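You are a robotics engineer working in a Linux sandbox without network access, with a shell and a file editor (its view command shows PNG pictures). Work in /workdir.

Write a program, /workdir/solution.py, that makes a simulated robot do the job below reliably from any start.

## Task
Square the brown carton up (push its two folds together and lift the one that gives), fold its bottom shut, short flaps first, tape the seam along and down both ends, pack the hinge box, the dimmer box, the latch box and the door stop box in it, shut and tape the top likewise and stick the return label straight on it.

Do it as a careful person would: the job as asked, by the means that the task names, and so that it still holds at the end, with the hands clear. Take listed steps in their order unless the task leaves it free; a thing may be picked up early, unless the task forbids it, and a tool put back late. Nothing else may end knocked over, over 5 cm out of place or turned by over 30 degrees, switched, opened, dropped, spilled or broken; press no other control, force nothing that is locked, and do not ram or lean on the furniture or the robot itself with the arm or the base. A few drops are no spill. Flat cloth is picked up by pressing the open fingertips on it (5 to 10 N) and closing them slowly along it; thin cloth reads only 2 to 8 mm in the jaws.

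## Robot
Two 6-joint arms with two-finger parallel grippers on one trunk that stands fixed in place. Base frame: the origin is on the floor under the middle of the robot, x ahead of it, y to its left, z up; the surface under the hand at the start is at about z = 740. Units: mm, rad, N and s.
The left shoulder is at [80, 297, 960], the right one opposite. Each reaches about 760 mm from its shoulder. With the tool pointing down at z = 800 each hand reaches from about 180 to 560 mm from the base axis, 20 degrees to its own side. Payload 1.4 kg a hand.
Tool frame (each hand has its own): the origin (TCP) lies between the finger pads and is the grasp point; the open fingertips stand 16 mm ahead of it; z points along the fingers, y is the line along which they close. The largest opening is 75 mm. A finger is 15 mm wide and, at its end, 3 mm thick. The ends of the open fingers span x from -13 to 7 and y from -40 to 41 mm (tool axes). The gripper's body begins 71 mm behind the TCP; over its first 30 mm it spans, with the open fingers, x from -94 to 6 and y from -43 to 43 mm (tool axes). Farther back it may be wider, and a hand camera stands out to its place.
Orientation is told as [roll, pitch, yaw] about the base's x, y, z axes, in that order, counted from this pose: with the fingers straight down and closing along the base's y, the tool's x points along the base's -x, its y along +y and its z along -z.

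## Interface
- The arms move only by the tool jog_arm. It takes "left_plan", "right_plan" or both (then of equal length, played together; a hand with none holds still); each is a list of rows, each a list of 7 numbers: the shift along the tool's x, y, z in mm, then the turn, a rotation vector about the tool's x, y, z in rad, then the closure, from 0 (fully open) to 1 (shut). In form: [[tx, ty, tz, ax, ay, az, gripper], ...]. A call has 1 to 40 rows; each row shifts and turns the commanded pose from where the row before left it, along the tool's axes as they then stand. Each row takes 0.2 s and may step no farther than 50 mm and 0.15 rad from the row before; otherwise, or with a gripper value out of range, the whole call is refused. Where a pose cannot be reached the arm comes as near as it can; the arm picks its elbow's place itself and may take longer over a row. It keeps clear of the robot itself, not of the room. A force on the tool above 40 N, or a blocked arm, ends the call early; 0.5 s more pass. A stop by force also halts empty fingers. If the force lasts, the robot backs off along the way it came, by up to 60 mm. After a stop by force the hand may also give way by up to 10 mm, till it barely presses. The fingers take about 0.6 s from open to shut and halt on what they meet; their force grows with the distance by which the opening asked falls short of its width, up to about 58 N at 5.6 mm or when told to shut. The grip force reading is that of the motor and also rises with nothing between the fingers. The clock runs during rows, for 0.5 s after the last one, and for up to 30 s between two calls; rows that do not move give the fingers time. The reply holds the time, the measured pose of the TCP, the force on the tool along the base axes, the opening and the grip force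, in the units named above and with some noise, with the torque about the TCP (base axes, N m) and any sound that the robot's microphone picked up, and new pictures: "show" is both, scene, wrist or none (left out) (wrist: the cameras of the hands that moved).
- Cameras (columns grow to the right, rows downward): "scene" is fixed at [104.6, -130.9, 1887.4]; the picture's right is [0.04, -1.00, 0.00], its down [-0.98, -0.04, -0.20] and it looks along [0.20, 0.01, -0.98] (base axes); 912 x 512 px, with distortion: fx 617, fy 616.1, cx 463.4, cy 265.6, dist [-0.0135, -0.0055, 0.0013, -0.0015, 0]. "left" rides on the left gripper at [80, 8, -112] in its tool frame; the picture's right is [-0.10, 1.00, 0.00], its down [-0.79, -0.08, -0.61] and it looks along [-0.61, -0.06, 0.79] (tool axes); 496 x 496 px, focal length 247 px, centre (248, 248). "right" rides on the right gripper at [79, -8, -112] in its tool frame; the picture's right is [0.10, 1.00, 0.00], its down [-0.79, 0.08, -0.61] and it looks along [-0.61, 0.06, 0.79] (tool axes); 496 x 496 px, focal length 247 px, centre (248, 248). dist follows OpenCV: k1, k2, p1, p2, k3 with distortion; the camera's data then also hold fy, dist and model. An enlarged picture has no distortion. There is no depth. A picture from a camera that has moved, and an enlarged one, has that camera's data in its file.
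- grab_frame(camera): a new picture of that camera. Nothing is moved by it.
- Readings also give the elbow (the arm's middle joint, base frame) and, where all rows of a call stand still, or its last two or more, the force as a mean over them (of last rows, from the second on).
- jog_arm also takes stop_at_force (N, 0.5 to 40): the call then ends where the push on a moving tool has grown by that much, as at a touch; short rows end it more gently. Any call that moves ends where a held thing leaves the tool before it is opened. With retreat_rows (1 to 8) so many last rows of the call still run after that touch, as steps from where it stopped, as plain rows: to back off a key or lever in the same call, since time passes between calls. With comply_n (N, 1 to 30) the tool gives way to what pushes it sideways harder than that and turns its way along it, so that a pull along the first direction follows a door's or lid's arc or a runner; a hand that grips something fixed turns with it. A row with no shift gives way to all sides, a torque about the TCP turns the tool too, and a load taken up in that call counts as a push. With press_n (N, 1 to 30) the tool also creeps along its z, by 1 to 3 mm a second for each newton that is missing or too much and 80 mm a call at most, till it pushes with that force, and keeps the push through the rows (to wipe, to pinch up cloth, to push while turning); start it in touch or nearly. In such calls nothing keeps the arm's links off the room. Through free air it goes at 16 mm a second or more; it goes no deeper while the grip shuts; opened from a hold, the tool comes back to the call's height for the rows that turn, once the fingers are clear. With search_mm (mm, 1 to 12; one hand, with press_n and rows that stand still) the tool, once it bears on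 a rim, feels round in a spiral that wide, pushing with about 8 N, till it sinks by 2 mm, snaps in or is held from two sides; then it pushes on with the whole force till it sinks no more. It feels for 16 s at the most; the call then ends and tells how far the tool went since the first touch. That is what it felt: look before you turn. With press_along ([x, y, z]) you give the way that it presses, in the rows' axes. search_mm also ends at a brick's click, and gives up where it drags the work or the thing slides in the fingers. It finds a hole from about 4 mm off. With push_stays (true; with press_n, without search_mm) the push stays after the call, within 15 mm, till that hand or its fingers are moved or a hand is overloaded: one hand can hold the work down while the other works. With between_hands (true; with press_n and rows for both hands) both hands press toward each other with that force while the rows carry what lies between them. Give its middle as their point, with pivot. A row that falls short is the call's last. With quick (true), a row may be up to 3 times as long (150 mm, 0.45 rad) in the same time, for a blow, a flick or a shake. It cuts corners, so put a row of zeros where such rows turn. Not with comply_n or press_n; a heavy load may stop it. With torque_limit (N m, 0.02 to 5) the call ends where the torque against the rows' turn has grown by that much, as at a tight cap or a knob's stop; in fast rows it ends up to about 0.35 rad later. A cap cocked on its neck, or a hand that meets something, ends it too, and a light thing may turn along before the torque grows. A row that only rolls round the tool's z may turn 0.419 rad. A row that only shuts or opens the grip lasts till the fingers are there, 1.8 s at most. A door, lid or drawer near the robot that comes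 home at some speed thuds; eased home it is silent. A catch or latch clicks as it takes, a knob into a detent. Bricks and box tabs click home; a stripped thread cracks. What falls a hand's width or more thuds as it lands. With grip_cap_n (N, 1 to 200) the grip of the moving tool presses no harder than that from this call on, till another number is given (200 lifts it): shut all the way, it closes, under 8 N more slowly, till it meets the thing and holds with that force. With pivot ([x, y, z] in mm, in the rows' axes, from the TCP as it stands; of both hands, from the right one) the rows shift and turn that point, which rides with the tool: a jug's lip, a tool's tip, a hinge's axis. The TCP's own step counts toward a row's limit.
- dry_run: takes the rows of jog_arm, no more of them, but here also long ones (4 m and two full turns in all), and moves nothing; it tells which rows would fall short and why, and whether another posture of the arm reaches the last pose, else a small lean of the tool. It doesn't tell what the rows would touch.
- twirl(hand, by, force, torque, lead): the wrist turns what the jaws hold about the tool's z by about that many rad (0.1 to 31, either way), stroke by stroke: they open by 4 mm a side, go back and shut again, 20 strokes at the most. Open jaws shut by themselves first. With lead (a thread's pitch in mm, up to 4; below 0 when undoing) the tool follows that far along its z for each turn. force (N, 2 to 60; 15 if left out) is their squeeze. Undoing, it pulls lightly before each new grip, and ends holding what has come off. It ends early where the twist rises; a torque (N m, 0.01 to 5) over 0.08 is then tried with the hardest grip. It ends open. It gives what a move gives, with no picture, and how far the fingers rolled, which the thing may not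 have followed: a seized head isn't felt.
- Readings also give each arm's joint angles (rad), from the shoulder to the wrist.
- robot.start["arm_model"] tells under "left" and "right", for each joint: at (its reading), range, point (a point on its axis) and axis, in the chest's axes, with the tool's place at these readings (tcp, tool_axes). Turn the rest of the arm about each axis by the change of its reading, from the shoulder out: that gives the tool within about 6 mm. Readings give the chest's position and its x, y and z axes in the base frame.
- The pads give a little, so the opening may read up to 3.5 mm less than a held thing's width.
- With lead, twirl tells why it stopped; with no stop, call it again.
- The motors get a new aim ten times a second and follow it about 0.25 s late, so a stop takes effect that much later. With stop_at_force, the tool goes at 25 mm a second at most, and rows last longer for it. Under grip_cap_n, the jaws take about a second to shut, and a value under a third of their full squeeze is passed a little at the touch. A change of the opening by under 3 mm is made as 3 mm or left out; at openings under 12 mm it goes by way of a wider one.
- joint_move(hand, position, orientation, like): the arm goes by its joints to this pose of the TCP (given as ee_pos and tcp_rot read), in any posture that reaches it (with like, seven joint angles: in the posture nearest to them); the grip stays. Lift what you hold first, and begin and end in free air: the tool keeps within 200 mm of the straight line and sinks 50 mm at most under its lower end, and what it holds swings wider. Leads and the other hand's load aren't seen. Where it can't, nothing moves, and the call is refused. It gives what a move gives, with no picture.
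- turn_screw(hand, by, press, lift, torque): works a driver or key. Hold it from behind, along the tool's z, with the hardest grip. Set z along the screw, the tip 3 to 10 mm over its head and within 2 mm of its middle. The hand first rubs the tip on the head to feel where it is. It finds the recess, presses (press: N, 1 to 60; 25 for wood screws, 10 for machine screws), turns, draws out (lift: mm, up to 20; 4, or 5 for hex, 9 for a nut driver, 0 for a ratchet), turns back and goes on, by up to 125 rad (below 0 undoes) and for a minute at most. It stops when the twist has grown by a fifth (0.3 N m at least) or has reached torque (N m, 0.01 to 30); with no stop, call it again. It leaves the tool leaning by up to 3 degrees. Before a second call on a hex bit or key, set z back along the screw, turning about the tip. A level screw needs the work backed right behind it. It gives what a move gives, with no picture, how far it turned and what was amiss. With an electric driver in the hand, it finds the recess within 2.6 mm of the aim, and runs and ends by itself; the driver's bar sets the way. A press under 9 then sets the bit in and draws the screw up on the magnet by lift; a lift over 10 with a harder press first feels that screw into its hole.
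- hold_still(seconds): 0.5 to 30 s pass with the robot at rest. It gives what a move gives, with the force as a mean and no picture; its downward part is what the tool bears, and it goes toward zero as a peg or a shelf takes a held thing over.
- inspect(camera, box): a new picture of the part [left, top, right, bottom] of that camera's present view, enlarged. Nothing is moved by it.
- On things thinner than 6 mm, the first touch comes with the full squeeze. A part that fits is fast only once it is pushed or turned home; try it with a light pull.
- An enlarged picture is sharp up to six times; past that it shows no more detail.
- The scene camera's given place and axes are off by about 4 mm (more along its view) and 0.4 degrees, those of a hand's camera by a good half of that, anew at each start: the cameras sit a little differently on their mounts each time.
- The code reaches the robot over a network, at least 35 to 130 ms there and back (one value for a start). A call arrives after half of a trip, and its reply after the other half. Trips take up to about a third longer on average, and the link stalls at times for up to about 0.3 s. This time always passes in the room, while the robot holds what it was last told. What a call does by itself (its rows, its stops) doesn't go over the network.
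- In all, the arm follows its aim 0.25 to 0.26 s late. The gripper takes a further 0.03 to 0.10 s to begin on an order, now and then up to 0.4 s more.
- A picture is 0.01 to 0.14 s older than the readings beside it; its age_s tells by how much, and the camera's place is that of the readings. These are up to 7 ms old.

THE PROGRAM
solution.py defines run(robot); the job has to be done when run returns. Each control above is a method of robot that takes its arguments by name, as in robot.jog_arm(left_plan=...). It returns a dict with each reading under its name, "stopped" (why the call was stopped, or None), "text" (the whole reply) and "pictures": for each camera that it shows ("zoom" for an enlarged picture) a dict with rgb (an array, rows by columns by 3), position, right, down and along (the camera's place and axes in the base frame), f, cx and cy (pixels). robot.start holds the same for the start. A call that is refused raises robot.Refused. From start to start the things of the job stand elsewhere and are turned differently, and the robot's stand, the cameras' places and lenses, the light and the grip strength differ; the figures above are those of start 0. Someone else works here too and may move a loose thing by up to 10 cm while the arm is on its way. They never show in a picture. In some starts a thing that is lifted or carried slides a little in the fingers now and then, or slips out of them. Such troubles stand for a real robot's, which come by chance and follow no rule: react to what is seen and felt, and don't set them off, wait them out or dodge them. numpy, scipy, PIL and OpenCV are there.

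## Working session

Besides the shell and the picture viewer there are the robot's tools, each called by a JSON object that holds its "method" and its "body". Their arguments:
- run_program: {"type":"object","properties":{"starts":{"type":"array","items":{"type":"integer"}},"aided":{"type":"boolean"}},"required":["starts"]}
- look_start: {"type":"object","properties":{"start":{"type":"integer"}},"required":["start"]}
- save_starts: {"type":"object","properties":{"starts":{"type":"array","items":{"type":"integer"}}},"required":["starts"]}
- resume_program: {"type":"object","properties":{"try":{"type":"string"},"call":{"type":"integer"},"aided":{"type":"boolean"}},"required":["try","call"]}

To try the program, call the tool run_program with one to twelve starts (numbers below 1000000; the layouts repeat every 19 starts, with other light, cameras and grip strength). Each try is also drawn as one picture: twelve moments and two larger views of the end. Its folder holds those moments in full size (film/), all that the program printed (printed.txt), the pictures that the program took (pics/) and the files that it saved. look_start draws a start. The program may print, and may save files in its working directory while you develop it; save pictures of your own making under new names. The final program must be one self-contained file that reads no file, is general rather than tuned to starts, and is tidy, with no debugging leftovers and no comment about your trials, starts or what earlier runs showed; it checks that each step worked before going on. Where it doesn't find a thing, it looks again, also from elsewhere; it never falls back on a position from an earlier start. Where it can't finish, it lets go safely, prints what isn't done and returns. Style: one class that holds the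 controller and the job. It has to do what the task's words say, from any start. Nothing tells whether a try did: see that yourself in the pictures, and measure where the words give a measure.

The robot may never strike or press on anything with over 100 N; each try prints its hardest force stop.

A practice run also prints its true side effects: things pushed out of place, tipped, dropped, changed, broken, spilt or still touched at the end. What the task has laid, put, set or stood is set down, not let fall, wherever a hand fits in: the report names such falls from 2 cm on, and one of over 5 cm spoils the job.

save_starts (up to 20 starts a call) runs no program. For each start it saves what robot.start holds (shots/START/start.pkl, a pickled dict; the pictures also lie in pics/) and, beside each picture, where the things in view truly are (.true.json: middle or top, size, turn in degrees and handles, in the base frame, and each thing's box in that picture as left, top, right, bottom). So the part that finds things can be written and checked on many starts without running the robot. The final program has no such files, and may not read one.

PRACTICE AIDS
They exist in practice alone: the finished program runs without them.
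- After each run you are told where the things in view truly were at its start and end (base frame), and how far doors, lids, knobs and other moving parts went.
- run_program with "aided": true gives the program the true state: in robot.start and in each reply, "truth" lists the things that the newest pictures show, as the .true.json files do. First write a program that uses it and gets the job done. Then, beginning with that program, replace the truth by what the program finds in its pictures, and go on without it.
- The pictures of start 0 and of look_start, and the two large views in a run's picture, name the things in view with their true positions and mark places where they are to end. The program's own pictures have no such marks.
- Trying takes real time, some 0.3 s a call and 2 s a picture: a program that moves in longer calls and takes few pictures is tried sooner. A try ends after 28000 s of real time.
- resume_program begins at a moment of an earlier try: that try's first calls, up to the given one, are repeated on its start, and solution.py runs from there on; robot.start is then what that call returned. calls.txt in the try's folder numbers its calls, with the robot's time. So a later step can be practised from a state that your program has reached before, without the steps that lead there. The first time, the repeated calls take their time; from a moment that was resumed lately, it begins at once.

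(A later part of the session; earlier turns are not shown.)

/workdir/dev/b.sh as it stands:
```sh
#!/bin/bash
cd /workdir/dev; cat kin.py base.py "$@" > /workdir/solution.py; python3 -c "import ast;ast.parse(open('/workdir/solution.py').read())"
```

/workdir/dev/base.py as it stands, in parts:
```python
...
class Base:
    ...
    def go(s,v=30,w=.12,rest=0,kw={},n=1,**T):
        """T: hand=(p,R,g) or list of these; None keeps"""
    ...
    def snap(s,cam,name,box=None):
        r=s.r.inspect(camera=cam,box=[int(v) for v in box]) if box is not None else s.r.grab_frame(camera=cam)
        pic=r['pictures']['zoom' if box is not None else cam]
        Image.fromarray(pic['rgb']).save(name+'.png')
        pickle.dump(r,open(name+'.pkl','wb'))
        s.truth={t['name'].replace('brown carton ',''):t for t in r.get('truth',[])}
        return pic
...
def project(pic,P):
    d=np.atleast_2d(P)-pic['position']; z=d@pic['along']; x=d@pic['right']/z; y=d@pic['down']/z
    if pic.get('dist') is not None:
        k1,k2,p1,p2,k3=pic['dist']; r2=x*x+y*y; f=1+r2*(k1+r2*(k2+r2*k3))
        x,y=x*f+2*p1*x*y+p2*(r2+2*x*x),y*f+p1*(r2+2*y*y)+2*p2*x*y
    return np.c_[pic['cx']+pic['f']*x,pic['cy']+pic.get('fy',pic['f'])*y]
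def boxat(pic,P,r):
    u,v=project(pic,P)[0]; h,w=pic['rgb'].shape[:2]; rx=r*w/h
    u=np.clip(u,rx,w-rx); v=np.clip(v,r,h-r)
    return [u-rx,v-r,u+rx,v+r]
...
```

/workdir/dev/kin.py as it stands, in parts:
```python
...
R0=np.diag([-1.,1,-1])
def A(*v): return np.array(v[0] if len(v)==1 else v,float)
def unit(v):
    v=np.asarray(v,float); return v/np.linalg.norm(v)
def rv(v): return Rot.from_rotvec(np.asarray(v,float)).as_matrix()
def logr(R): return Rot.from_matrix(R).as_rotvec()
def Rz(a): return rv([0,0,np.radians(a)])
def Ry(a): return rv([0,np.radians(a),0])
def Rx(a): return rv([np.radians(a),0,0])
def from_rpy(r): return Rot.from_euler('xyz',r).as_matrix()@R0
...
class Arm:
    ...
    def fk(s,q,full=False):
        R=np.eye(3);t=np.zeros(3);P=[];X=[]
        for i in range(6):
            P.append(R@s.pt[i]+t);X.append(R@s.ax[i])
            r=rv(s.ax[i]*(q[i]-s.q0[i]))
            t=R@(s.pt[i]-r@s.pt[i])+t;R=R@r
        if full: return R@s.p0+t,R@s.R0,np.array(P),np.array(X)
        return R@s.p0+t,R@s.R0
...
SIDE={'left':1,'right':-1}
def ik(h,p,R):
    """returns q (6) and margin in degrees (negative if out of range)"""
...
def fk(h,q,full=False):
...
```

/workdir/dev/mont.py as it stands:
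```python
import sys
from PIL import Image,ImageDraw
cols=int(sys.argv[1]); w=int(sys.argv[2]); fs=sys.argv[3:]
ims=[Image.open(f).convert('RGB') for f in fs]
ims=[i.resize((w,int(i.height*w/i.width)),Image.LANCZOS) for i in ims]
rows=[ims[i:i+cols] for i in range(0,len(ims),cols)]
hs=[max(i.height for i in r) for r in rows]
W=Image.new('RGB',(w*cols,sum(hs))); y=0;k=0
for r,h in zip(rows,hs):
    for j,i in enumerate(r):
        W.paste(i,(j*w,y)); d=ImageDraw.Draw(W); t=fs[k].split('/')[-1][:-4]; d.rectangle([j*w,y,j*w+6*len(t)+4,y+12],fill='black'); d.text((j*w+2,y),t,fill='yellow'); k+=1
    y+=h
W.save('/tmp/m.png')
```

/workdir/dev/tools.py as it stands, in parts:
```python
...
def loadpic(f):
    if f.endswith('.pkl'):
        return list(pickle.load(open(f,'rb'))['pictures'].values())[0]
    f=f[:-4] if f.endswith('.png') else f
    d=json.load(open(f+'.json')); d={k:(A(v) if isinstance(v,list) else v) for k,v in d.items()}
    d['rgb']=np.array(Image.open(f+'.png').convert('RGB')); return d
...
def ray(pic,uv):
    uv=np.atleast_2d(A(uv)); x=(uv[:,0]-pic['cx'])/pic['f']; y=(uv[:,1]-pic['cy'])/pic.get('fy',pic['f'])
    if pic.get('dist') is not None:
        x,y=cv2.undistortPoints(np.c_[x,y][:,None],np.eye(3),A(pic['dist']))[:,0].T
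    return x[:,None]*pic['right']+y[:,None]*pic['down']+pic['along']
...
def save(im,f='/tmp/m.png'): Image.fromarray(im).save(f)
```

```bash
cd /workdir/runs/004_start6; cat printed.txt; python3 ../../dev/mont.py 3 600 a0.png a15.png a45.png a90.png a115.png b.png
```

```text
above t=5 | l p[409.6 303.1 776.1] e[1.  0.4 2.7] er[ 0.4 -0.2 -0.1] F[-0.8 -0.5  0.8] w0.0 | r p[ 386.7 -164.   773.5] e[ 2.5 -0.8  0.8] er[-0.1 -0.2 -0.4] F[ 1.  -0.7  1.6] w0.0
STOPPED stopped in row 7 (left hand): the force on the tool changed by as much as was asked; the commanded pose now lies on the row's line, as far along as the tool got
touch t=7 | l p[408.  303.8 760. ] e[0. 0. 0.] er[0. 0. 0.] F[-0.9 -0.3 -0.8] w0.0
STOPPED stopped in row 4 (right hand): the force on the tool changed by as much as was asked; the commanded pose now lies on the row's line, as far along as the tool got
touch t=8 | r p[ 386.  -163.8  769.8] e[0. 0. 0.] er[0. 0. 0.] F[ 0.6  0.8 -0.2] w0.0
z 6.6784328869556475 17.141648191039167
in t=11 | l p[407.  287.1 758.6] e[-0.8 -0.7 -1.5] er[-0.3  0.2 -0.1] F[ 1.8  1.  -0.1] w0.0 | r p[ 385.  -145.2  770.9] e[-0.2 -1.   1.1] er[0.  0.  0.1] F[-0.7 -0.3  0.3] w0.0
a15 t=14 | l p[407.  287.1 758.6] e[-0.8 -0.7 -1.5] er[-0.3  0.2 -0.1] F[ 0.9  0.5 -1.3] w0.0 | r p[ 384.  -139.8  812.1] e[-1.5 -1.4 -2. ] er[0.1 0.3 0.3] F[ 0.  -1.  -1.2] w0.0
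    Bbf=0 Bw=178 fbf=0 lbf=0 ltf=0 lw=2 rbf=0 rw=2 {'centre': [405.0, 155.0, 742.0], 'size': [240.0, 101.0, 4.0], 'yaw': -93.0, 'tilt': 0}
    Bbf=0 Bw=178 fbf=0 lbf=0 ltf=0 lw=2 rbf=0 rw=2 {'centre': [405.0, 155.0, 742.0], 'size': [240.0, 101.0, 4.0], 'yaw': -93.0, 'tilt': 0}
a45 t=17 | l p[407.  287.1 758.6] e[-0.8 -0.7 -1.5] er[-0.3  0.2 -0.1] F[ 0.9  1.  -0.9] w0.0 | r p[387.1 -95.  888.7] e[-0.7 -0.8 -2. ] er[-0.   0.2  0.2] F[ 0.1 -0.2 -0.6] w0.0
    Bbf=0 Bw=178 fbf=0 ftf=0 lbf=0 ltf=0 lw=2 rbf=0 rw=2 {'centre': [405.0, 155.0, 742.0], 'size': [240.0, 101.0, 4.0], 'yaw': -93.0, 'tilt': 0}
    Bbf=0 Bw=178 fbf=0 ftf=0 lbf=0 ltf=0 lw=2 rbf=0 rw=2 {'centre': [405.0, 155.0, 742.0], 'size': [240.0, 101.0, 4.0], 'yaw': -93.0, 'tilt': 0}
a90 t=22 | l p[407.  287.1 758.6] e[-0.8 -0.7 -1.5] er[-0.3  0.2 -0.1] F[ 1.1  0.3 -0.8] w0.0 | r p[394.3  26.1 941.6] e[ 0.2 -0.4  0.8] er[ 0.2 -0.3  0.2] F[-1.1 -0.9 -0.5] w0.0
    Bbf=0 Btf=0 Bw=178 fbf=0 ftf=0 lbf=0 ltf=0 lw=2 rw=2 {'centre': [405.0, 155.0, 742.0], 'size': [240.0, 101.0, 4.0], 'yaw': -93.0, 'tilt': 0}
    Bbf=0 Btf=0 Bw=178 fbf=0 ftf=0 lbf=0 ltf=0 lw=2 rw=2 {'centre': [405.0, 155.0, 742.0], 'size': [240.0, 101.0, 4.0], 'yaw': -93.0, 'tilt': 0}
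a115 t=25 | l p[407.  287.1 758.6] e[-0.8 -0.7 -1.5] er[-0.3  0.2 -0.1] F[ 1.4  0.5 -0.6] w0.0 | r p[396.8  94.9 927.9] e[-1.  -1.1  1.9] er[0.  0.  0.3] F[-2.2 -2.  -0.7] w0.0
    Bbf=0 Btf=0 Bw=178 fbf=0 ftf=0 lbf=0 ltf=0 lw=2 rw=2 {'centre': [405.0, 155.0, 742.0], 'size': [240.0, 101.0, 4.0], 'yaw': -93.0, 'tilt': 0}
    Bbf=0 Btf=0 Bw=178 fbf=0 ftf=0 lbf=0 ltf=0 lw=2 rw=2 {'centre': [405.0, 155.0, 742.0], 'size': [240.0, 101.0, 4.0], 'yaw': -93.0, 'tilt': 0}
off t=31 | l p[407.  287.1 758.6] e[-0.8 -0.7 -1.5] er[-0.3  0.2 -0.1] F[ 0.3  0.4 -0.6] w0.0 | r p[ 385.7 -142.3  952.1] e[ 0.5  0.9 -0.6] er[-0.1 -0.1  0.1] F[2.5 1.  0.2] w0.0
    Bw=178 fbf=0 ftf=0 lbf=0 ltf=0 lw=2 rbf=0 rw=2 {'centre': [405.0, 155.0, 742.0], 'size': [240.0, 101.0, 4.0], 'yaw': -93.0, 'tilt': 0}
```

View /tmp/m.png

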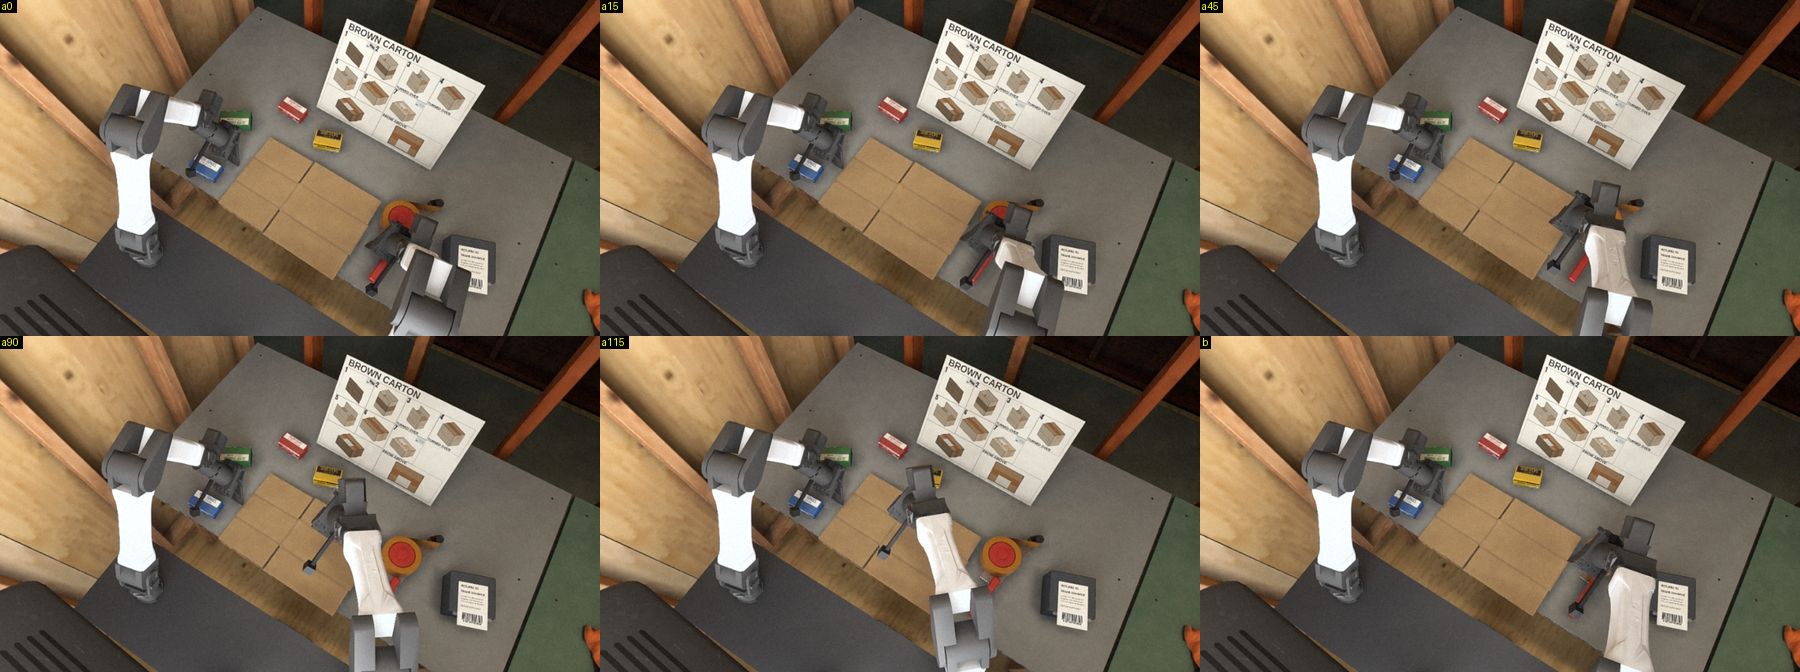

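```bash
cd /workdir/dev; cat >> tools.py <<'E'
def poly(im,pic,P,col=(0,255,255),closed=True):
    P=A(P); 
    if closed: P=np.vstack([P,P[:1]])
    for a,b in zip(P[:-1],P[1:]):
        Q=a+(b-a)*np.linspace(0,1,12)[:,None]; Q=Q[(Q-pic['position'])@pic['along']>10]
        if len(Q)>1: cv2.polylines(im,[np.round((project(pic,Q)-.5)*16).astype(np.int32)],False,col,1,cv2.LINE_AA,4)
E
cat > /tmp/a.py <<'E'
exec(open('/workdir/dev/tools.py').read())
c=A(405,155,740);C=Rz(-3);ims=[]
for n in ('r0','l0','r1','l1'):
    pic=loadpic('/workdir/runs/004_start6/%s.pkl'%n); im=pic['rgb'].copy()
    W=lambda L:A(L)@C.T+c
    poly(im,pic,W([(-50,-290,13),(50,-290,13),(50,-50,13),(-50,-50,13)]))
    poly(im,pic,W([(-136,-287,13),(136,-287,13),(136,-53,13),(-136,-53,13)]))
    poly(im,pic,W([(-50,120,7),(50,120,7),(50,-50,13),(-50,-50,13)]))
    poly(im,pic,W([(-136,117,7),(136,117,7),(136,-47,13),(-136,-47,13)]))
    ims.append(im)
save(np.hstack(ims))
E
python3 /tmp/a.py
```

```text
(no output)
```

View /tmp/m.png

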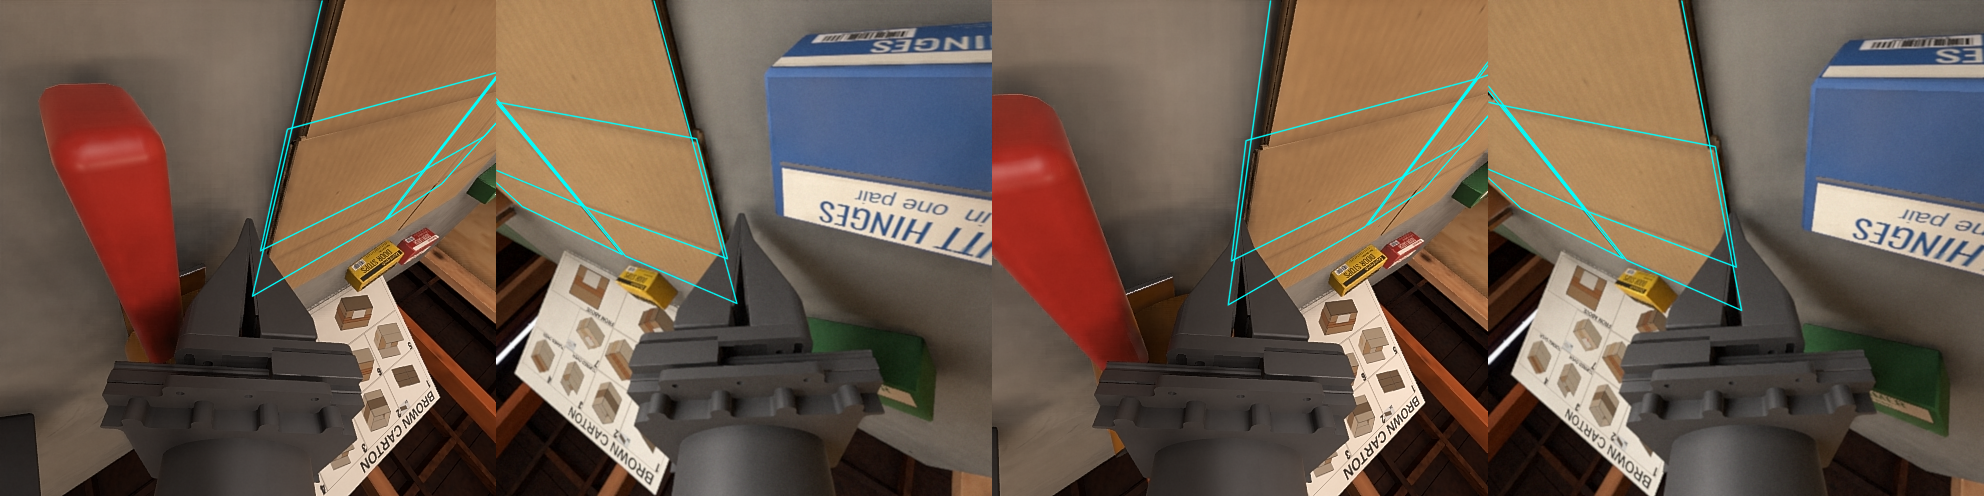

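```bash
cd /workdir/dev; cat > e3.py <<'E'
def run(robot):
    s=Base(robot); rng=np.random.default_rng(1)
    park={'left':(A(250,480,980),Rz(20)@R0,1),'right':(A(250,-480,980),Rz(-20)@R0,1)}
    s.go(**park)
    s.snap('scene','s0'); pic=s.snap('scene','s1',boxat(robot.start['pictures']['scene'],A(520,100,760),130))
    for h in H:
        sg=SIDE[h]; k=0
        while k<20:
            p=A(rng.uniform(220,520),rng.uniform(-200,350),rng.uniform(860,1050))
            R=Rz(rng.uniform(-70,70))@Rx(rng.uniform(-35,35))@Ry(rng.uniform(-55,15))@R0
            cam=p+R@A(80,0,-112); al=R@unit(A(-.45,0,.89))
            if ik(h,p,R)[1]<8 or al[2]>-.3 or cam[2]<880: continue
            if al@unit(A(560,130,760)-cam)<.93: continue
            p0,R1=s.cmd[h]; d=logr(R1.T@R)
            if min(ik(h,p0+(p-p0)*t,R1@rv(d*t))[1] for t in np.linspace(0.1,1,10))<2: continue
            s.go(v=45,w=.14,rest=1,**{h:(p,R,1)}); s.snap(h,'%s%02d'%(h[0],k)); k+=1
        s.go(v=45,w=.14,**{h:park[h]})
E
./b.sh e3.py
```

```text
(no output)
```

{"method": "run_program", "body": {"starts": [6,8], "aided": true}}

```text
start 6: the program ran to its end; ended at 112 s after 85 calls; force stops 0; side effects: none; picture: runs/005_start6/film.png
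truly, at the start (base frame, mm): brown carton middle [405.0, 155.0, 742.0], turned -93.0 degrees; hinge box middle [349.0, 374.0, 754.0], turned -88.0 degrees; brown carton inside top [361.0, 157.0, 828.0], turned -93.0 degrees; dimmer box middle [531.0, 391.0, 759.0], turned 120.0 degrees; latch box middle [664.0, 255.0, 756.0], turned -96.0 degrees; door stop box middle [622.0, 99.0, 757.0], turned -71.0 degrees; return label middle [459.0, -424.0, 815.0], turned -70.0 degrees; label feeder middle [484.0, -415.0, 777.0], turned -70.0 degrees; brown carton left bottom flap middle [317.0, 194.0, 749.0], turned to 0.0 degrees (shut 90.0, open 0.0); brown carton left wall middle [407.0, 190.0, 749.0], turned to 2.0 degrees (shut 90.0, open 0.0); red tape gun middle [459.0, -214.0, 769.0], turned -7.0 degrees; brown carton front bottom flap middle [311.0, 159.0, 742.0], turned to 0.0 degrees (shut 90.0, open 0.0); brown carton left top flap middle [497.0, 186.0, 749.0], turned to 0.0 degrees (shut 90.0, open 0.0); brown carton front top flap middle [499.0, 151.0, 742.0], turned to 0.0 degrees (shut 90.0, open 0.0); brown carton right bottom flap middle [306.0, -46.0, 745.0], turned to -0.0 degrees (shut 90.0, open 0.0); brown carton right wall middle [396.0, -50.0, 745.0], turned to 2.0 degrees (shut 90.0, open 0.0)
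truly, at the end (base frame, mm): brown carton middle [405.0, 155.0, 742.0], turned -93.0 degrees; hinge box middle [349.0, 374.0, 754.0], turned -88.0 degrees; brown carton inside top [361.0, 157.0, 828.0], turned -93.0 degrees; dimmer box middle [531.0, 391.0, 759.0], turned 120.0 degrees; latch box middle [664.0, 255.0, 756.0], turned -96.0 degrees; door stop box middle [622.0, 99.0, 757.0], turned -71.0 degrees; return label middle [459.0, -424.0, 815.0], turned -70.0 degrees; label feeder middle [484.0, -415.0, 777.0], turned -70.0 degrees; brown carton left bottom flap middle [317.0, 194.0, 749.0], turned to 0.0 degrees (shut 90.0, open 0.0); brown carton left wall middle [407.0, 190.0, 749.0], turned to 2.0 degrees (shut 90.0, open 0.0); brown carton front bottom flap middle [311.0, 159.0, 742.0], turned to 0.0 degrees (shut 90.0, open 0.0); red tape gun middle [459.0, -214.0, 769.0], turned -7.0 degrees
truly, parts that move: brown carton left bottom flap turns from 90 (shut) to 0 (open) degrees: 0 at the start, 0 to 0 on the way, 0 at the end; brown carton left wall turns from 90 (shut) to 0 (open) degrees: 2 at the start, 2 to 2 on the way, 2 at the end; brown carton front bottom flap turns from 90 (shut) to 0 (open) degrees: 0 at the start, 0 to 0 on the way, 0 at the end; brown carton left top flap turns from 90 (shut) to 0 (open) degrees: 0 at the start, 0 to 0 on the way, 0 at the end; brown carton front top flap turns from 90 (shut) to 0 (open) degrees: 0 at the start, 0 to 0 on the way, 0 at the end; brown carton right bottom flap turns from 90 (shut) to 0 (open) degrees: -0 at the start, -0 to -0 on the way, -0 at the end; brown carton right wall turns from 90 (shut) to 0 (open) degrees: 2 at the start, 2 to 2 on the way, 2 at the end; brown carton back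 bottom flap turns from 90 (shut) to 0 (open) degrees: 0 at the start, 0 to 0 on the way, 0 at the end

start 8: the program ran to its end; ended at 107 s after 85 calls; force stops 0; side effects: none; picture: runs/005_start8/film.png
truly, at the start (base frame, mm): brown carton middle [353.0, 120.0, 742.0], turned -89.0 degrees; hinge box middle [352.0, 436.0, 754.0], turned -103.0 degrees; brown carton inside top [308.0, 119.0, 828.0], turned -89.0 degrees; dimmer box middle [543.0, 418.0, 759.0], turned -9.0 degrees; latch box middle [405.0, 316.0, 756.0], turned 115.0 degrees; door stop box middle [550.0, 297.0, 757.0], turned -1.0 degrees; return label middle [464.0, -403.0, 815.0], turned -89.0 degrees; brown carton back bottom flap middle [262.0, -52.0, 752.0], turned to 0.0 degrees (shut 90.0, open 0.0); brown carton back wall middle [356.0, -50.0, 752.0], turned to 178.0 degrees (shut 90.0, open 0.0); brown carton front bottom flap middle [259.0, 118.0, 742.0], turned to 0.0 degrees (shut 90.0, open 0.0); brown carton left bottom flap middle [262.0, 153.0, 749.0], turned to 0.0 degrees (shut 90.0, open 0.0); brown carton back top flap middle [450.0, -48.0, 752.0], turned to 0.0 degrees (shut 90.0, open 0.0); brown carton left wall middle [352.0, 155.0, 749.0], turned to 2.0 degrees (shut 90.0, open 0.0); brown carton front top flap middle [447.0, 122.0, 742.0], turned to 0.0 degrees (shut 90.0, open 0.0); brown carton left top flap middle [442.0, 157.0, 749.0], turned to 0.0 degrees (shut 90.0, open 0.0); red tape gun middle [379.0, -271.0, 769.0], turned 3.0 degrees
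truly, at the end (base frame, mm): brown carton middle [353.0, 120.0, 742.0], turned -89.0 degrees; hinge box middle [352.0, 436.0, 754.0], turned -103.0 degrees; brown carton inside top [308.0, 119.0, 828.0], turned -89.0 degrees; dimmer box middle [543.0, 418.0, 759.0], turned -9.0 degrees; latch box middle [405.0, 316.0, 756.0], turned 115.0 degrees; door stop box middle [550.0, 297.0, 757.0], turned -1.0 degrees; return label middle [464.0, -403.0, 815.0], turned -89.0 degrees; label feeder middle [490.0, -403.0, 777.0], turned -89.0 degrees; red tape gun middle [379.0, -271.0, 769.0], turned 3.0 degrees; brown carton left bottom flap middle [262.0, 153.0, 749.0], turned to 0.0 degrees (shut 90.0, open 0.0); brown carton left wall middle [352.0, 155.0, 749.0], turned to 2.0 degrees (shut 90.0, open 0.0); brown carton front bottom flap middle [259.0, 118.0, 742.0], turned to 0.0 degrees (shut 90.0, open 0.0); brown carton left top flap middle [442.0, 157.0, 749.0], turned to 0.0 degrees (shut 90.0, open 0.0)
truly, parts that move: brown carton back bottom flap turns from 90 (shut) to 0 (open) degrees: 0 at the start, 0 to 0 on the way, 0 at the end; brown carton back wall turns from 90 (shut) to 0 (open) degrees: 178 at the start, 178 to 178 on the way, 178 at the end; brown carton front bottom flap turns from 90 (shut) to 0 (open) degrees: 0 at the start, 0 to 0 on the way, 0 at the end; brown carton left bottom flap turns from 90 (shut) to 0 (open) degrees: 0 at the start, 0 to 0 on the way, 0 at the end; brown carton back top flap turns from 90 (shut) to 0 (open) degrees: 0 at the start, 0 to 0 on the way, 0 at the end; brown carton left wall turns from 90 (shut) to 0 (open) degrees: 2 at the start, 2 to 2 on the way, 2 at the end; brown carton front top flap turns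 from 90 (shut) to 0 (open) degrees: 0 at the start, 0 to 0 on the way, 0 at the end; brown carton left top flap turns from 90 (shut) to 0 (open) degrees: 0 at the start, 0 to 0 on the way, 0 at the end
```

```bash
cd /workdir/runs/005_start6; python3 ../../dev/mont.py 6 300 l0[0-5].png r0[0-5].png
```

```text
(no output)
```

View /tmp/m.png

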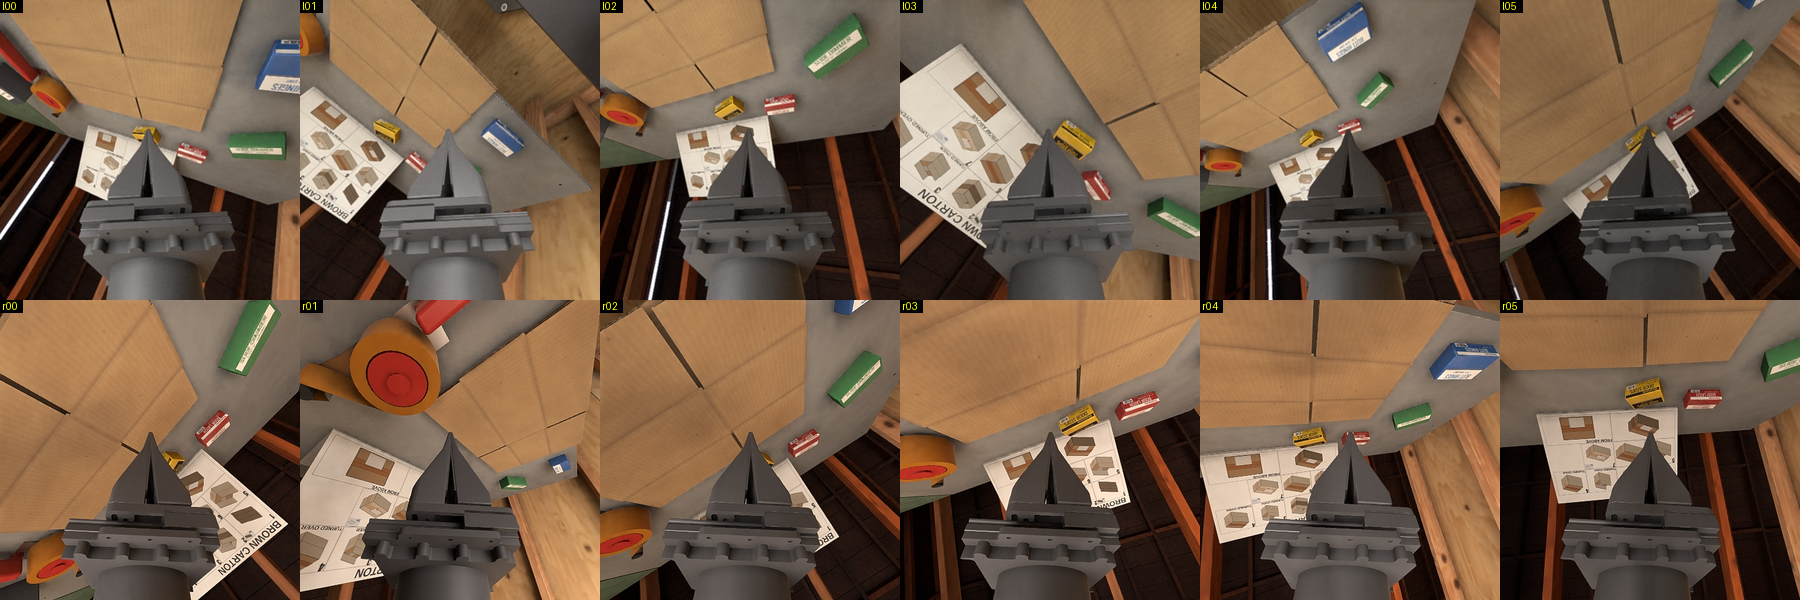

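```bash
cd /workdir/dev; cat > ba.py <<'E'
exec(open('/workdir/dev/tools.py').read())
import glob,os,scipy.sparse as sp
from scipy.optimize import least_squares
d=sys.argv[1]
names=['s0','s1']+['%s%02d'%(h,k) for h in 'lr' for k in range(20)]
reps=[pickle.load(open(f'{d}/{n}.pkl','rb')) for n in names]
pics=[list(r['pictures'].values())[0] for r in reps]
sift=cv2.SIFT_create(contrastThreshold=.02)
F=[]
for n,p in zip(names,pics):
    g=cv2.cvtColor(p['rgb'],cv2.COLOR_RGB2GRAY); m=np.full(g.shape,255,np.uint8)
    if n[0]!='s': cv2.fillPoly(m,[np.array([(240,205),(258,205),(325,320),(400,345),(400,420),(350,496),(150,496),(100,420),(100,345),(175,320)])],0)
    K=[];D=[]
    for t,a in [(1,0)]+[(1.8,a) for a in (0,45,90,135)]:
        M=np.diag([1/t,1])@Rz(a)[:2,:2]*1.5; c=np.array([[0,0],[g.shape[1],0],[0,g.shape[0]],g.shape[::-1]])@M.T
        M=np.c_[M,-c.min(0)]; sz=tuple(int(v) for v in c.max(0)-c.min(0))
        k,de=sift.detectAndCompute(cv2.warpAffine(g,M,sz,flags=cv2.INTER_CUBIC),cv2.erode(cv2.warpAffine(m,M,sz),np.ones((9,9))))
        if not k: continue
        K.append((np.array([q.pt for q in k])-.25-M[:,2])@np.linalg.inv(M[:,:2]).T+.5); D.append(np.sqrt(de/de.sum(1,keepdims=True)))
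    F.append((np.vstack(K),np.vstack(D).astype(np.float32)))
print([len(f[0]) for f in F])
M=[]
for i in range(len(F)):
    for j in range(i):
        S=F[i][1]@F[j][1].T; b=S.argmax(1); ar=np.arange(len(b)); s1=S[ar,b]; mut=S.argmax(0)[b]==ar
        idx=np.where(mut&(s1>.88))[0]
        far=np.linalg.norm(F[j][0][None]-F[j][0][b[idx]][:,None],axis=2)>5
        s2=np.where(far,S[idx],0).max(1); idx=idx[np.sqrt(2-2*s1[idx])<.75*np.sqrt(2-2*s2)]
        if len(idx)<8: continue
        u=F[i][0][idx];v=F[j][0][b[idx]]
        a=ray(pics[i],u);c=ray(pics[j],v); a/=np.linalg.norm(a,axis=1)[:,None];c/=np.linalg.norm(c,axis=1)[:,None]
        t=unit(pics[j]['position']-pics[i]['position']+1e-3); e=np.cross(a,c)@t
        ok=abs(e)<.12
        if ok.sum()<8 or {names[i][0],names[j][0]}=={'s'}: continue
        M.append((i,j,u[ok],v[ok]))
print(len(M),sum(len(m[2]) for m in M))
pickle.dump((names,[{k:v for k,v in r.items() if k!='pictures'} for r in reps],[{k:v for k,v in p.items() if k!='rgb'} for p in pics],M),open(d+'/matches.pk','wb'))
E
time python3 ba.py ../runs/005_start6; python3 ba.py ../runs/005_start8
```

```text
[12485, 9380, 3065, 4311, 3495, 3942, 3665, 2034, 5011, 2960, 3669, 2646, 2752, 3376, 3238, 3377, 4517, 2550, 2385, 4605, 4303, 3168, 2462, 2658, 1911, 2513, 3089, 2683, 4018, 3160, 4339, 4006, 2169, 4355, 3054, 4671, 3833, 4366, 3963, 3951, 2407, 2539]
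858 109196
[8967, 7588, 3947, 4870, 4502, 4875, 4032, 3269, 6303, 2950, 3156, 2948, 3213, 4343, 3959, 3784, 5034, 3953, 2689, 5112, 5748, 3694, 3864, 2131, 2966, 3730, 3150, 4473, 5839, 2811, 4260, 3610, 2236, 4161, 4157, 5504, 3999, 4156, 3787, 5482, 2962, 4169]
859 137712
real	2m41.688s
user	3m25.832s
sys	0m27.438s
```

```bash
cd /workdir/dev; cat > ba2.py <<'E'
exec(open('/workdir/dev/tools.py').read())
np.set_printoptions(precision=2,suppress=True,linewidth=200)
d=sys.argv[1]
names,reps,pics,M=pickle.load(open(d+'/matches.pk','rb'))
cid=[0,0]+list(range(1,41)); N=41
P0=np.array([pics[i]['position'] for i in range(1,42)]); P=P0.copy(); Q=np.array([np.eye(3)]*N)
nr=lambda a:a/np.linalg.norm(a,axis=1)[:,None]
I=np.concatenate([[cid[m[0]]]*len(m[2]) for m in M]);J=np.concatenate([[cid[m[1]]]*len(m[2]) for m in M])
a0=np.vstack([nr(ray(pics[m[0]],m[2])) for m in M]);b0=np.vstack([nr(ray(pics[m[1]],m[3])) for m in M])
import scipy.sparse as sp
for it,sc in enumerate([.05]*3+[.02]*3+[.008]*4+[.003]*5+[.0015]*10):
    a=np.einsum('nij,nj->ni',Q[I],a0);b=np.einsum('nij,nj->ni',Q[J],b0);t=P[J]-P[I];L=np.linalg.norm(t,axis=1)[:,None];t=t/L
    n=np.cross(a,b);e=(n*t).sum(1);den=np.sqrt((np.cross(b,t)**2).sum(1)+(np.cross(t,a)**2).sum(1))
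    Ja=np.cross(a,np.cross(b,t));Jb=np.cross(b,np.cross(t,a));Jt=(n-t*e[:,None])/L
    r=e/den;w=1/(1+(r/sc)**2)/den/sc*(den>.2)
    V=np.hstack([Ja,-Jt,Jb,Jt])*w[:,None];C=np.hstack([I[:,None]*6+np.arange(6),J[:,None]*6+np.arange(6)])
    Jm=sp.csr_matrix((V.ravel(),(np.repeat(np.arange(len(r)),12),C.ravel())),shape=(len(r),6*N))
    x=np.hstack([Rot.from_matrix(Q).as_rotvec(),P-P0]).ravel();pw=np.tile([1/.05**2]*3+[1/5**2]*3,N)*10
    dx=-np.linalg.solve((Jm.T@Jm).toarray()+np.diag(pw),Jm.T@(e*w)+pw*x).reshape(N,6)
    Q=Rot.from_rotvec(dx[:,:3]).as_matrix()@Q;P=P+dx[:,3:]
print('inl',(abs(r)<.003).mean(),np.median(abs(r)))
pickle.dump((P,Q),open(d+'/poses.pk','wb'))
print('scene',P[0]-P0[0],np.degrees(logr(Q[0])))
for k in range(1,N,3):
    h='left' if k<21 else 'right'; rp=reps[k+1]; tcp=A(rp[h+'_ee_pos'])
    print(names[k+1],np.degrees(A(rp[h+'_joint angles'])[[0,1,3,4,5,6]]).round(),'dcam',P[k]-P0[k],'dtcp',P[k]+Q[k]@(tcp-P0[k])-tcp,'rot',np.degrees(logr(Q[k])))
E
python3 ba2.py ../runs/005_start6; python3 ba2.py ../runs/005_start8
```

```text
inl 0.8154511154254734 0.0006966193448672082
scene [ 2.1   2.13 -8.05] [ 0.89  0.04 -0.8 ]
inl 0.8111275705820844 0.0007970360956093188
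scene [-4.26  1.21  5.71] [-0.32  0.02  1.23]Traceback (most recent call last):
  File "/workdir/dev/ba2.py", line 25, in <module>
    h='left' if k<21 else 'right'; rp=reps[k+1]; tcp=A(rp[h+'_ee_pos'])
                                                       ~~^^^^^^^^^^^^^
KeyError: 'left_ee_pos'
Traceback (most recent call last):
  File "/workdir/dev/ba2.py", line 25, in <module>
    h='left' if k<21 else 'right'; rp=reps[k+1]; tcp=A(rp[h+'_ee_pos'])
                                                       ~~^^^^^^^^^^^^^
KeyError: 'left_ee_pos'
```

```bash
cd /workdir/dev; head -n -4 ba2.py > ba2b.py; mv ba2b.py ba2.py; cat > ba3.py <<'E'
exec(open('/workdir/dev/tools.py').read())
from scipy.optimize import least_squares
np.set_printoptions(precision=2,suppress=True,linewidth=200)
d=sys.argv[1]; st=pickle.load(open('/workdir/shots/%s/start.pkl'%d.split('start')[-1],'rb'))
names,reps,pics,M=pickle.load(open(d+'/matches.pk','rb')); P,Q=pickle.load(open(d+'/poses.pk','rb'))
cR=lambda p:Rot.from_matrix(np.column_stack([p['right'],p['down'],p['along']])).as_matrix()
D=[]
for k in range(1,41):
    h='left' if k<21 else 'right'; p0=A(st[h+'_ee_pos']);R=from_rpy(st[h+'_tcp_rot']);c=st['pictures'][h]
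    mp=R.T@(c['position']-p0);mR=R.T@cR(c); pic=pics[k+1]
    R=cR(pic)@mR.T;p=pic['position']-R@mp; q=ik(h,p,R)[0]
    D.append((h,q,P[k]-Q[k]@R@mp,Q[k]@R,p,R))
def grav(h,q):
    p,R,Pt,X=fk(h,q,True); ms=[(1,(Pt[1]+Pt[2])/2,1.3),(2,(Pt[2]+Pt[3])/2,1.0),(3,(Pt[3]+Pt[4])/2,.45),(4,Pt[4],.4),(5,p+R@A(-35,0,-90),.7)]
    return A([sum(np.cross(c-Pt[i],A(0,0,-9.81*m))@X[i] for j,c,m in ms if j>=i)/1000 for i in range(6)])
G=[grav(h,q) for h,q,*_ in D]
def res(x,mode,show=False):
    out=[]
    for n,((h,q,pt,Rt,p,R),g) in enumerate(zip(D,G)):
        y=x[7:37] if h=='left' else x[37:67]
        qp=D[n-1][1] if n%20 else q
        dq=np.radians(y[:6]+(mode>0)*y[12:18]*g+(mode>1)*y[18:24]*np.tanh(g/.05)+(mode>2)*y[24:30]*np.sign(q-qp))
        p2,R2=fk(h,q+dq); p2=p2+R2@y[6:9];R2=R2@rv(np.radians(y[9:12]))
        S=rv(np.radians(x[:3])); pt=(S@(pt-A(400,0,900)))*(1+x[6]/100)+A(400,0,900)+x[3:6];Rt=S@Rt
        out.append(np.r_[pt-p2,np.degrees(logr(Rt@R2.T))*4])
        if show and n%4==0: print(h[0],np.degrees(q).round(),'dp',pt-p,'dr',np.degrees(logr(Rt@R.T)),'res',out[-1][:3],out[-1][3:]/4)
    pr=np.r_[[3]*3,[10]*3,2,np.tile(np.r_[[3]*6,[2]*3,[.5]*3,[2]*6,[1]*12],2)]
    return np.r_[np.ravel(out),x/pr*.5]
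for mode in range(4):
    s=least_squares(res,np.zeros(67),args=(mode,),loss='soft_l1'); r=s.fun[:240].reshape(-1,6)
    print('mode',mode,'rms',np.sqrt((r[:,:3]**2).mean()),np.sqrt((r[:,3:]**2).mean())/4,'gauge',s.x[:7])
    for y in (s.x[7:37],s.x[37:67]): print('  off',y[:6],'mount',y[6:12],*([y[12:18],y[18:24],y[24:]][:mode]))
res(s.x,3,True)
E
python3 ba3.py ../runs/005_start6; python3 ba3.py ../runs/005_start8
```

```text
mode 0 rms 0.5051972710071218 0.12257482018780812 gauge [ -0.36   0.37  -0.4   -0.69 -11.74  -2.86   0.79]
  off [ 1.63  0.51 -0.38 -0.88  0.81  1.2 ] mount [ 0.52  1.27 -3.8  -0.21 -0.32 -0.09]
  off [-1.29  0.89 -0.2   2.69  0.81 -1.77] mount [ 0.98 -0.53  1.88  0.27  0.15 -0.02]
mode 1 rms 0.4713619192704647 0.06756539942534173 gauge [ -0.39   0.54  -0.36  -1.79 -11.9   -4.09   0.76]
  off [ 1.71  0.21 -0.08 -0.95  0.83  1.35] mount [ 0.75  1.16 -3.27 -0.17 -0.24 -0.09] [-0.    0.03 -0.02  0.21  0.63  1.37]
  off [-1.2   0.4   0.61  2.68  0.79 -1.67] mount [ 1.08 -0.73  2.96  0.17  0.16 -0.01] [-0.    0.04 -0.13  0.34  1.29  1.35]
mode 2 rms 0.44585621407344195 0.06651350170960871 gauge [ -0.38   0.53  -0.33  -1.82 -11.82  -3.98   0.77]
  off [ 1.71  0.16 -0.   -0.94  0.83  1.37] mount [ 0.8   1.15 -3.36 -0.17 -0.25 -0.09] [ 0.    0.03 -0.03  0.18  0.1   0.05] [ 0.    0.02 -0.    0.01  0.11  0.12]
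  off [-1.19  0.37  0.54  2.41  0.8  -1.68] mount [ 1.09 -0.73  2.93  0.17  0.15 -0.01] [-0.    0.04 -0.13  0.34  0.49  0.02] [-0.    0.04  0.06  0.28  0.16  0.11]
mode 3 rms 0.3142415110838511 0.047468137077834247 gauge [ -0.39   0.51  -0.35  -1.28 -11.76  -4.22   0.57]
  off [ 1.7   0.27 -0.22 -0.99  0.84  1.35] mount [ 0.72  1.1  -2.88 -0.16 -0.23 -0.09] [0.   0.02 0.   0.14 0.22 0.01] [-0.    0.03 -0.02  0.04  0.06  0.08] [-0.11  0.01  0.   -0.03 -0.02 -0.04]
  off [-1.21  0.51  0.44  2.39  0.79 -1.69] mount [ 0.89 -0.81  3.11  0.19  0.13 -0.01] [-0.    0.03 -0.12  0.35  0.5   0.02] [-0.    0.06  0.05  0.27  0.16  0.07] [-0.08  0.   -0.02 -0.01 -0.01  0.  ]
l [ -2. -13. 135.  33.  63.   3.] dp [ 0.99 -3.51  0.73] dr [ 0.46 -0.37  0.07] res [ 0.11  0.37 -0.59] [ 0.01 -0.09  0.06]
l [ -9. -29. 123.  56.  85. -30.] dp [ 3.63 -3.54  3.48] dr [ 0.13 -0.91 -0.03] res [ 0.33  0.07 -0.31] [-0.03  0.03  0.02]
l [ 66.   6. 127.  23. 123.  78.] dp [-7.42 -7.33  2.37] dr [-0.93 -0.9  -0.08] res [0.18 0.48 0.1 ] [ 0.08 -0.03  0.02]
l [ -1.   0. 136.  14.  80. -49.] dp [ 2.22 -6.61  2.7 ] dr [-0.04 -0.66 -0.02] res [-0.14  0.01  0.08] [-0.04 -0.    0.04]
l [ 50.  14.  99.  67. 103.  55.] dp [-2.86 -8.21  0.56] dr [-0.17 -1.55 -0.18] res [-0.06  0.12 -0.36] [-0.02 -0.04  0.03]
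r [ 52.  38.  85.  23.  96. 102.] dp [  4.57 -16.33 -18.02] dr [-4.07  1.35 -0.16] res [ 0.41 -0.07  0.1 ] [-0.03  0.02 -0.07]
r [ 61.  27.  93.  24. 108.  54.] dp [  6.85 -17.63 -15.17] dr [-4.49  0.95 -0.29] res [ 0.12 -0.01  0.06] [0.   0.01 0.04]
r [ 52.   4.  98.  59. 104. -17.] dp [  2.   -16.49  -6.75] dr [-3.79  1.44  0.01] res [-0.08 -0.26 -0.19] [ 0.03 -0.04  0.01]
r [26. 18. 99. 25. 67.  8.] dp [ -0.36 -15.67 -14.74] dr [-3.06  1.95 -0.69] res [-0.07 -0.55  0.01] [ 0.02 -0.   -0.03]
r [ 30.  25.  91.  53.  71. -20.] dp [ -2.71 -15.78  -8.47] dr [-2.73  1.85  0.17] res [ 0.59 -0.61  0.24] [ 0.01  0.02 -0.12]
mode 0 rms 0.7230056477272577 0.1438037083315856 gauge [ 0.42  0.9  -1.13  0.26  2.98 -7.25  0.88]
  off [-0.7   0.61  0.47 -1.04 -1.02 -2.41] mount [-1.19  3.41 -0.14 -0.23 -0.15 -0.06]
  off [-1.22  1.04  0.08 -0.45 -3.17  3.89] mount [-0.81 -0.93  0.58 -0.13 -0.16  0.14]
mode 1 rms 0.5795587586725127 0.09949106515699524 gauge [ 0.37  1.16 -1.08 -1.98  2.78 -8.11  0.75]
  off [-0.55 -0.02  0.66 -1.04 -0.97 -2.16] mount [-0.86  3.11  0.16 -0.15 -0.03 -0.06] [-0.    0.06  0.03  0.22  1.2   0.58]
  off [-1.07  0.02  0.88 -0.39 -3.18  4.07] mount [-0.8  -1.16  1.35 -0.23 -0.1   0.15] [-0.    0.08 -0.08  0.14  1.21  0.86]
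mode 2 rms 0.5648865441811939 0.09112496885814002 gauge [ 0.38  1.15 -1.05 -1.96  2.99 -8.02  0.76]
  off [-0.57 -0.04  0.8  -1.1  -0.98 -2.14] mount [-0.86  3.17 -0.02 -0.17 -0.05 -0.06] [ 0.    0.06 -0.01  0.1   0.3   0.1 ] [-0.   -0.    0.09  0.11  0.17  0.06]
  off [-1.05  0.07  0.76 -0.37 -3.18  4.05] mount [-0.79 -1.18  1.38 -0.23 -0.1   0.15] [ 0.    0.07 -0.08  0.14  0.24 -0.09] [-0.    0.01  0.08  0.    0.2   0.09]
mode 3 rms 0.5097381504537911 0.07421453578211752 gauge [ 0.36  1.12 -1.07 -1.52  2.86 -8.28  0.6 ]
  off [-0.56  0.02  0.6  -1.1  -0.98 -2.15] mount [-0.94  3.07  0.57 -0.15 -0.05 -0.06] [-0.    0.05  0.02  0.09  0.52  0.07] [0.   0.   0.07 0.1  0.11 0.05] [-0.1  -0.01 -0.01 -0.02 -0.02  0.  ]
  off [-1.08  0.19  0.89 -0.4  -3.17  4.04] mount [-0.95 -1.3   1.6  -0.22 -0.14  0.15] [ 0.    0.06 -0.11  0.16  0.28 -0.08] [0.   0.02 0.1  0.01 0.19 0.09] [-0.05  0.01 -0.04 -0.   -0.01  0.02]
l [ -3. -13. 136.  32.  63.   3.] dp [ 1.44  4.64 -4.28] dr [ 0.34 -0.84 -1.3 ] res [0.04 0.06 0.76] [0.03 0.12 0.09]
l [-10. -29. 124.  56.  84. -31.] dp [ 5.19  3.67 -2.66] dr [ 0.37 -0.29 -1.78] res [0.95 0.33 0.1 ] [-0.    0.06 -0.04]
l [ 65.   7. 126.  24. 123.  78.] dp [-0.65  6.56 -5.88] dr [ 1.06  0.98 -1.46] res [-0.52  0.03  0.95] [-0.06  0.06 -0.09]
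l [ -1.   1. 136.  14.  80. -49.] dp [ 2.23  2.36 -2.77] dr [ 0.22 -0.31 -1.79] res [-0.21  0.17  0.17] [-0.06  0.07 -0.09]
l [ 49.  15.  98.  67. 102.  55.] dp [ 1.23  5.21 -5.05] dr [-0.25  0.99 -1.39] res [-0.24  0.9   0.32] [-0.02 -0.09 -0.03]
r [ 53.  39.  84.  24.  95. 102.] dp [ 2.17 -3.2  -9.18] dr [ 2.58  4.08 -2.95] res [ 0.36 -1.18 -0.17] [0.1  0.06 0.04]
r [ 61.  27.  94.  23. 108.  54.] dp [ 0.43  0.75 -9.09] dr [ 2.89  4.16 -2.38] res [-0.12  0.06  0.29] [ 0.03  0.02 -0.03]
r [ 52.   4.  97.  59. 104. -17.] dp [-3.07  3.18 -9.48] dr [ 3.16  3.52 -3.91] res [-0.13 -0.52  0.06] [-0.07 -0.03 -0.12]
r [26. 18. 98. 26. 67.  8.] dp [-0.21  0.65 -3.76] dr [ 3.35  4.31 -2.21] res [0.54 0.09 0.45] [0.03 0.03 0.09]
r [ 30.  25.  91.  52.  71. -19.] dp [-1.96  2.15 -4.54] dr [ 2.2   3.79 -4.45] res [ 0.22 -0.95  0.17] [-0.13  0.05 -0.18]
```

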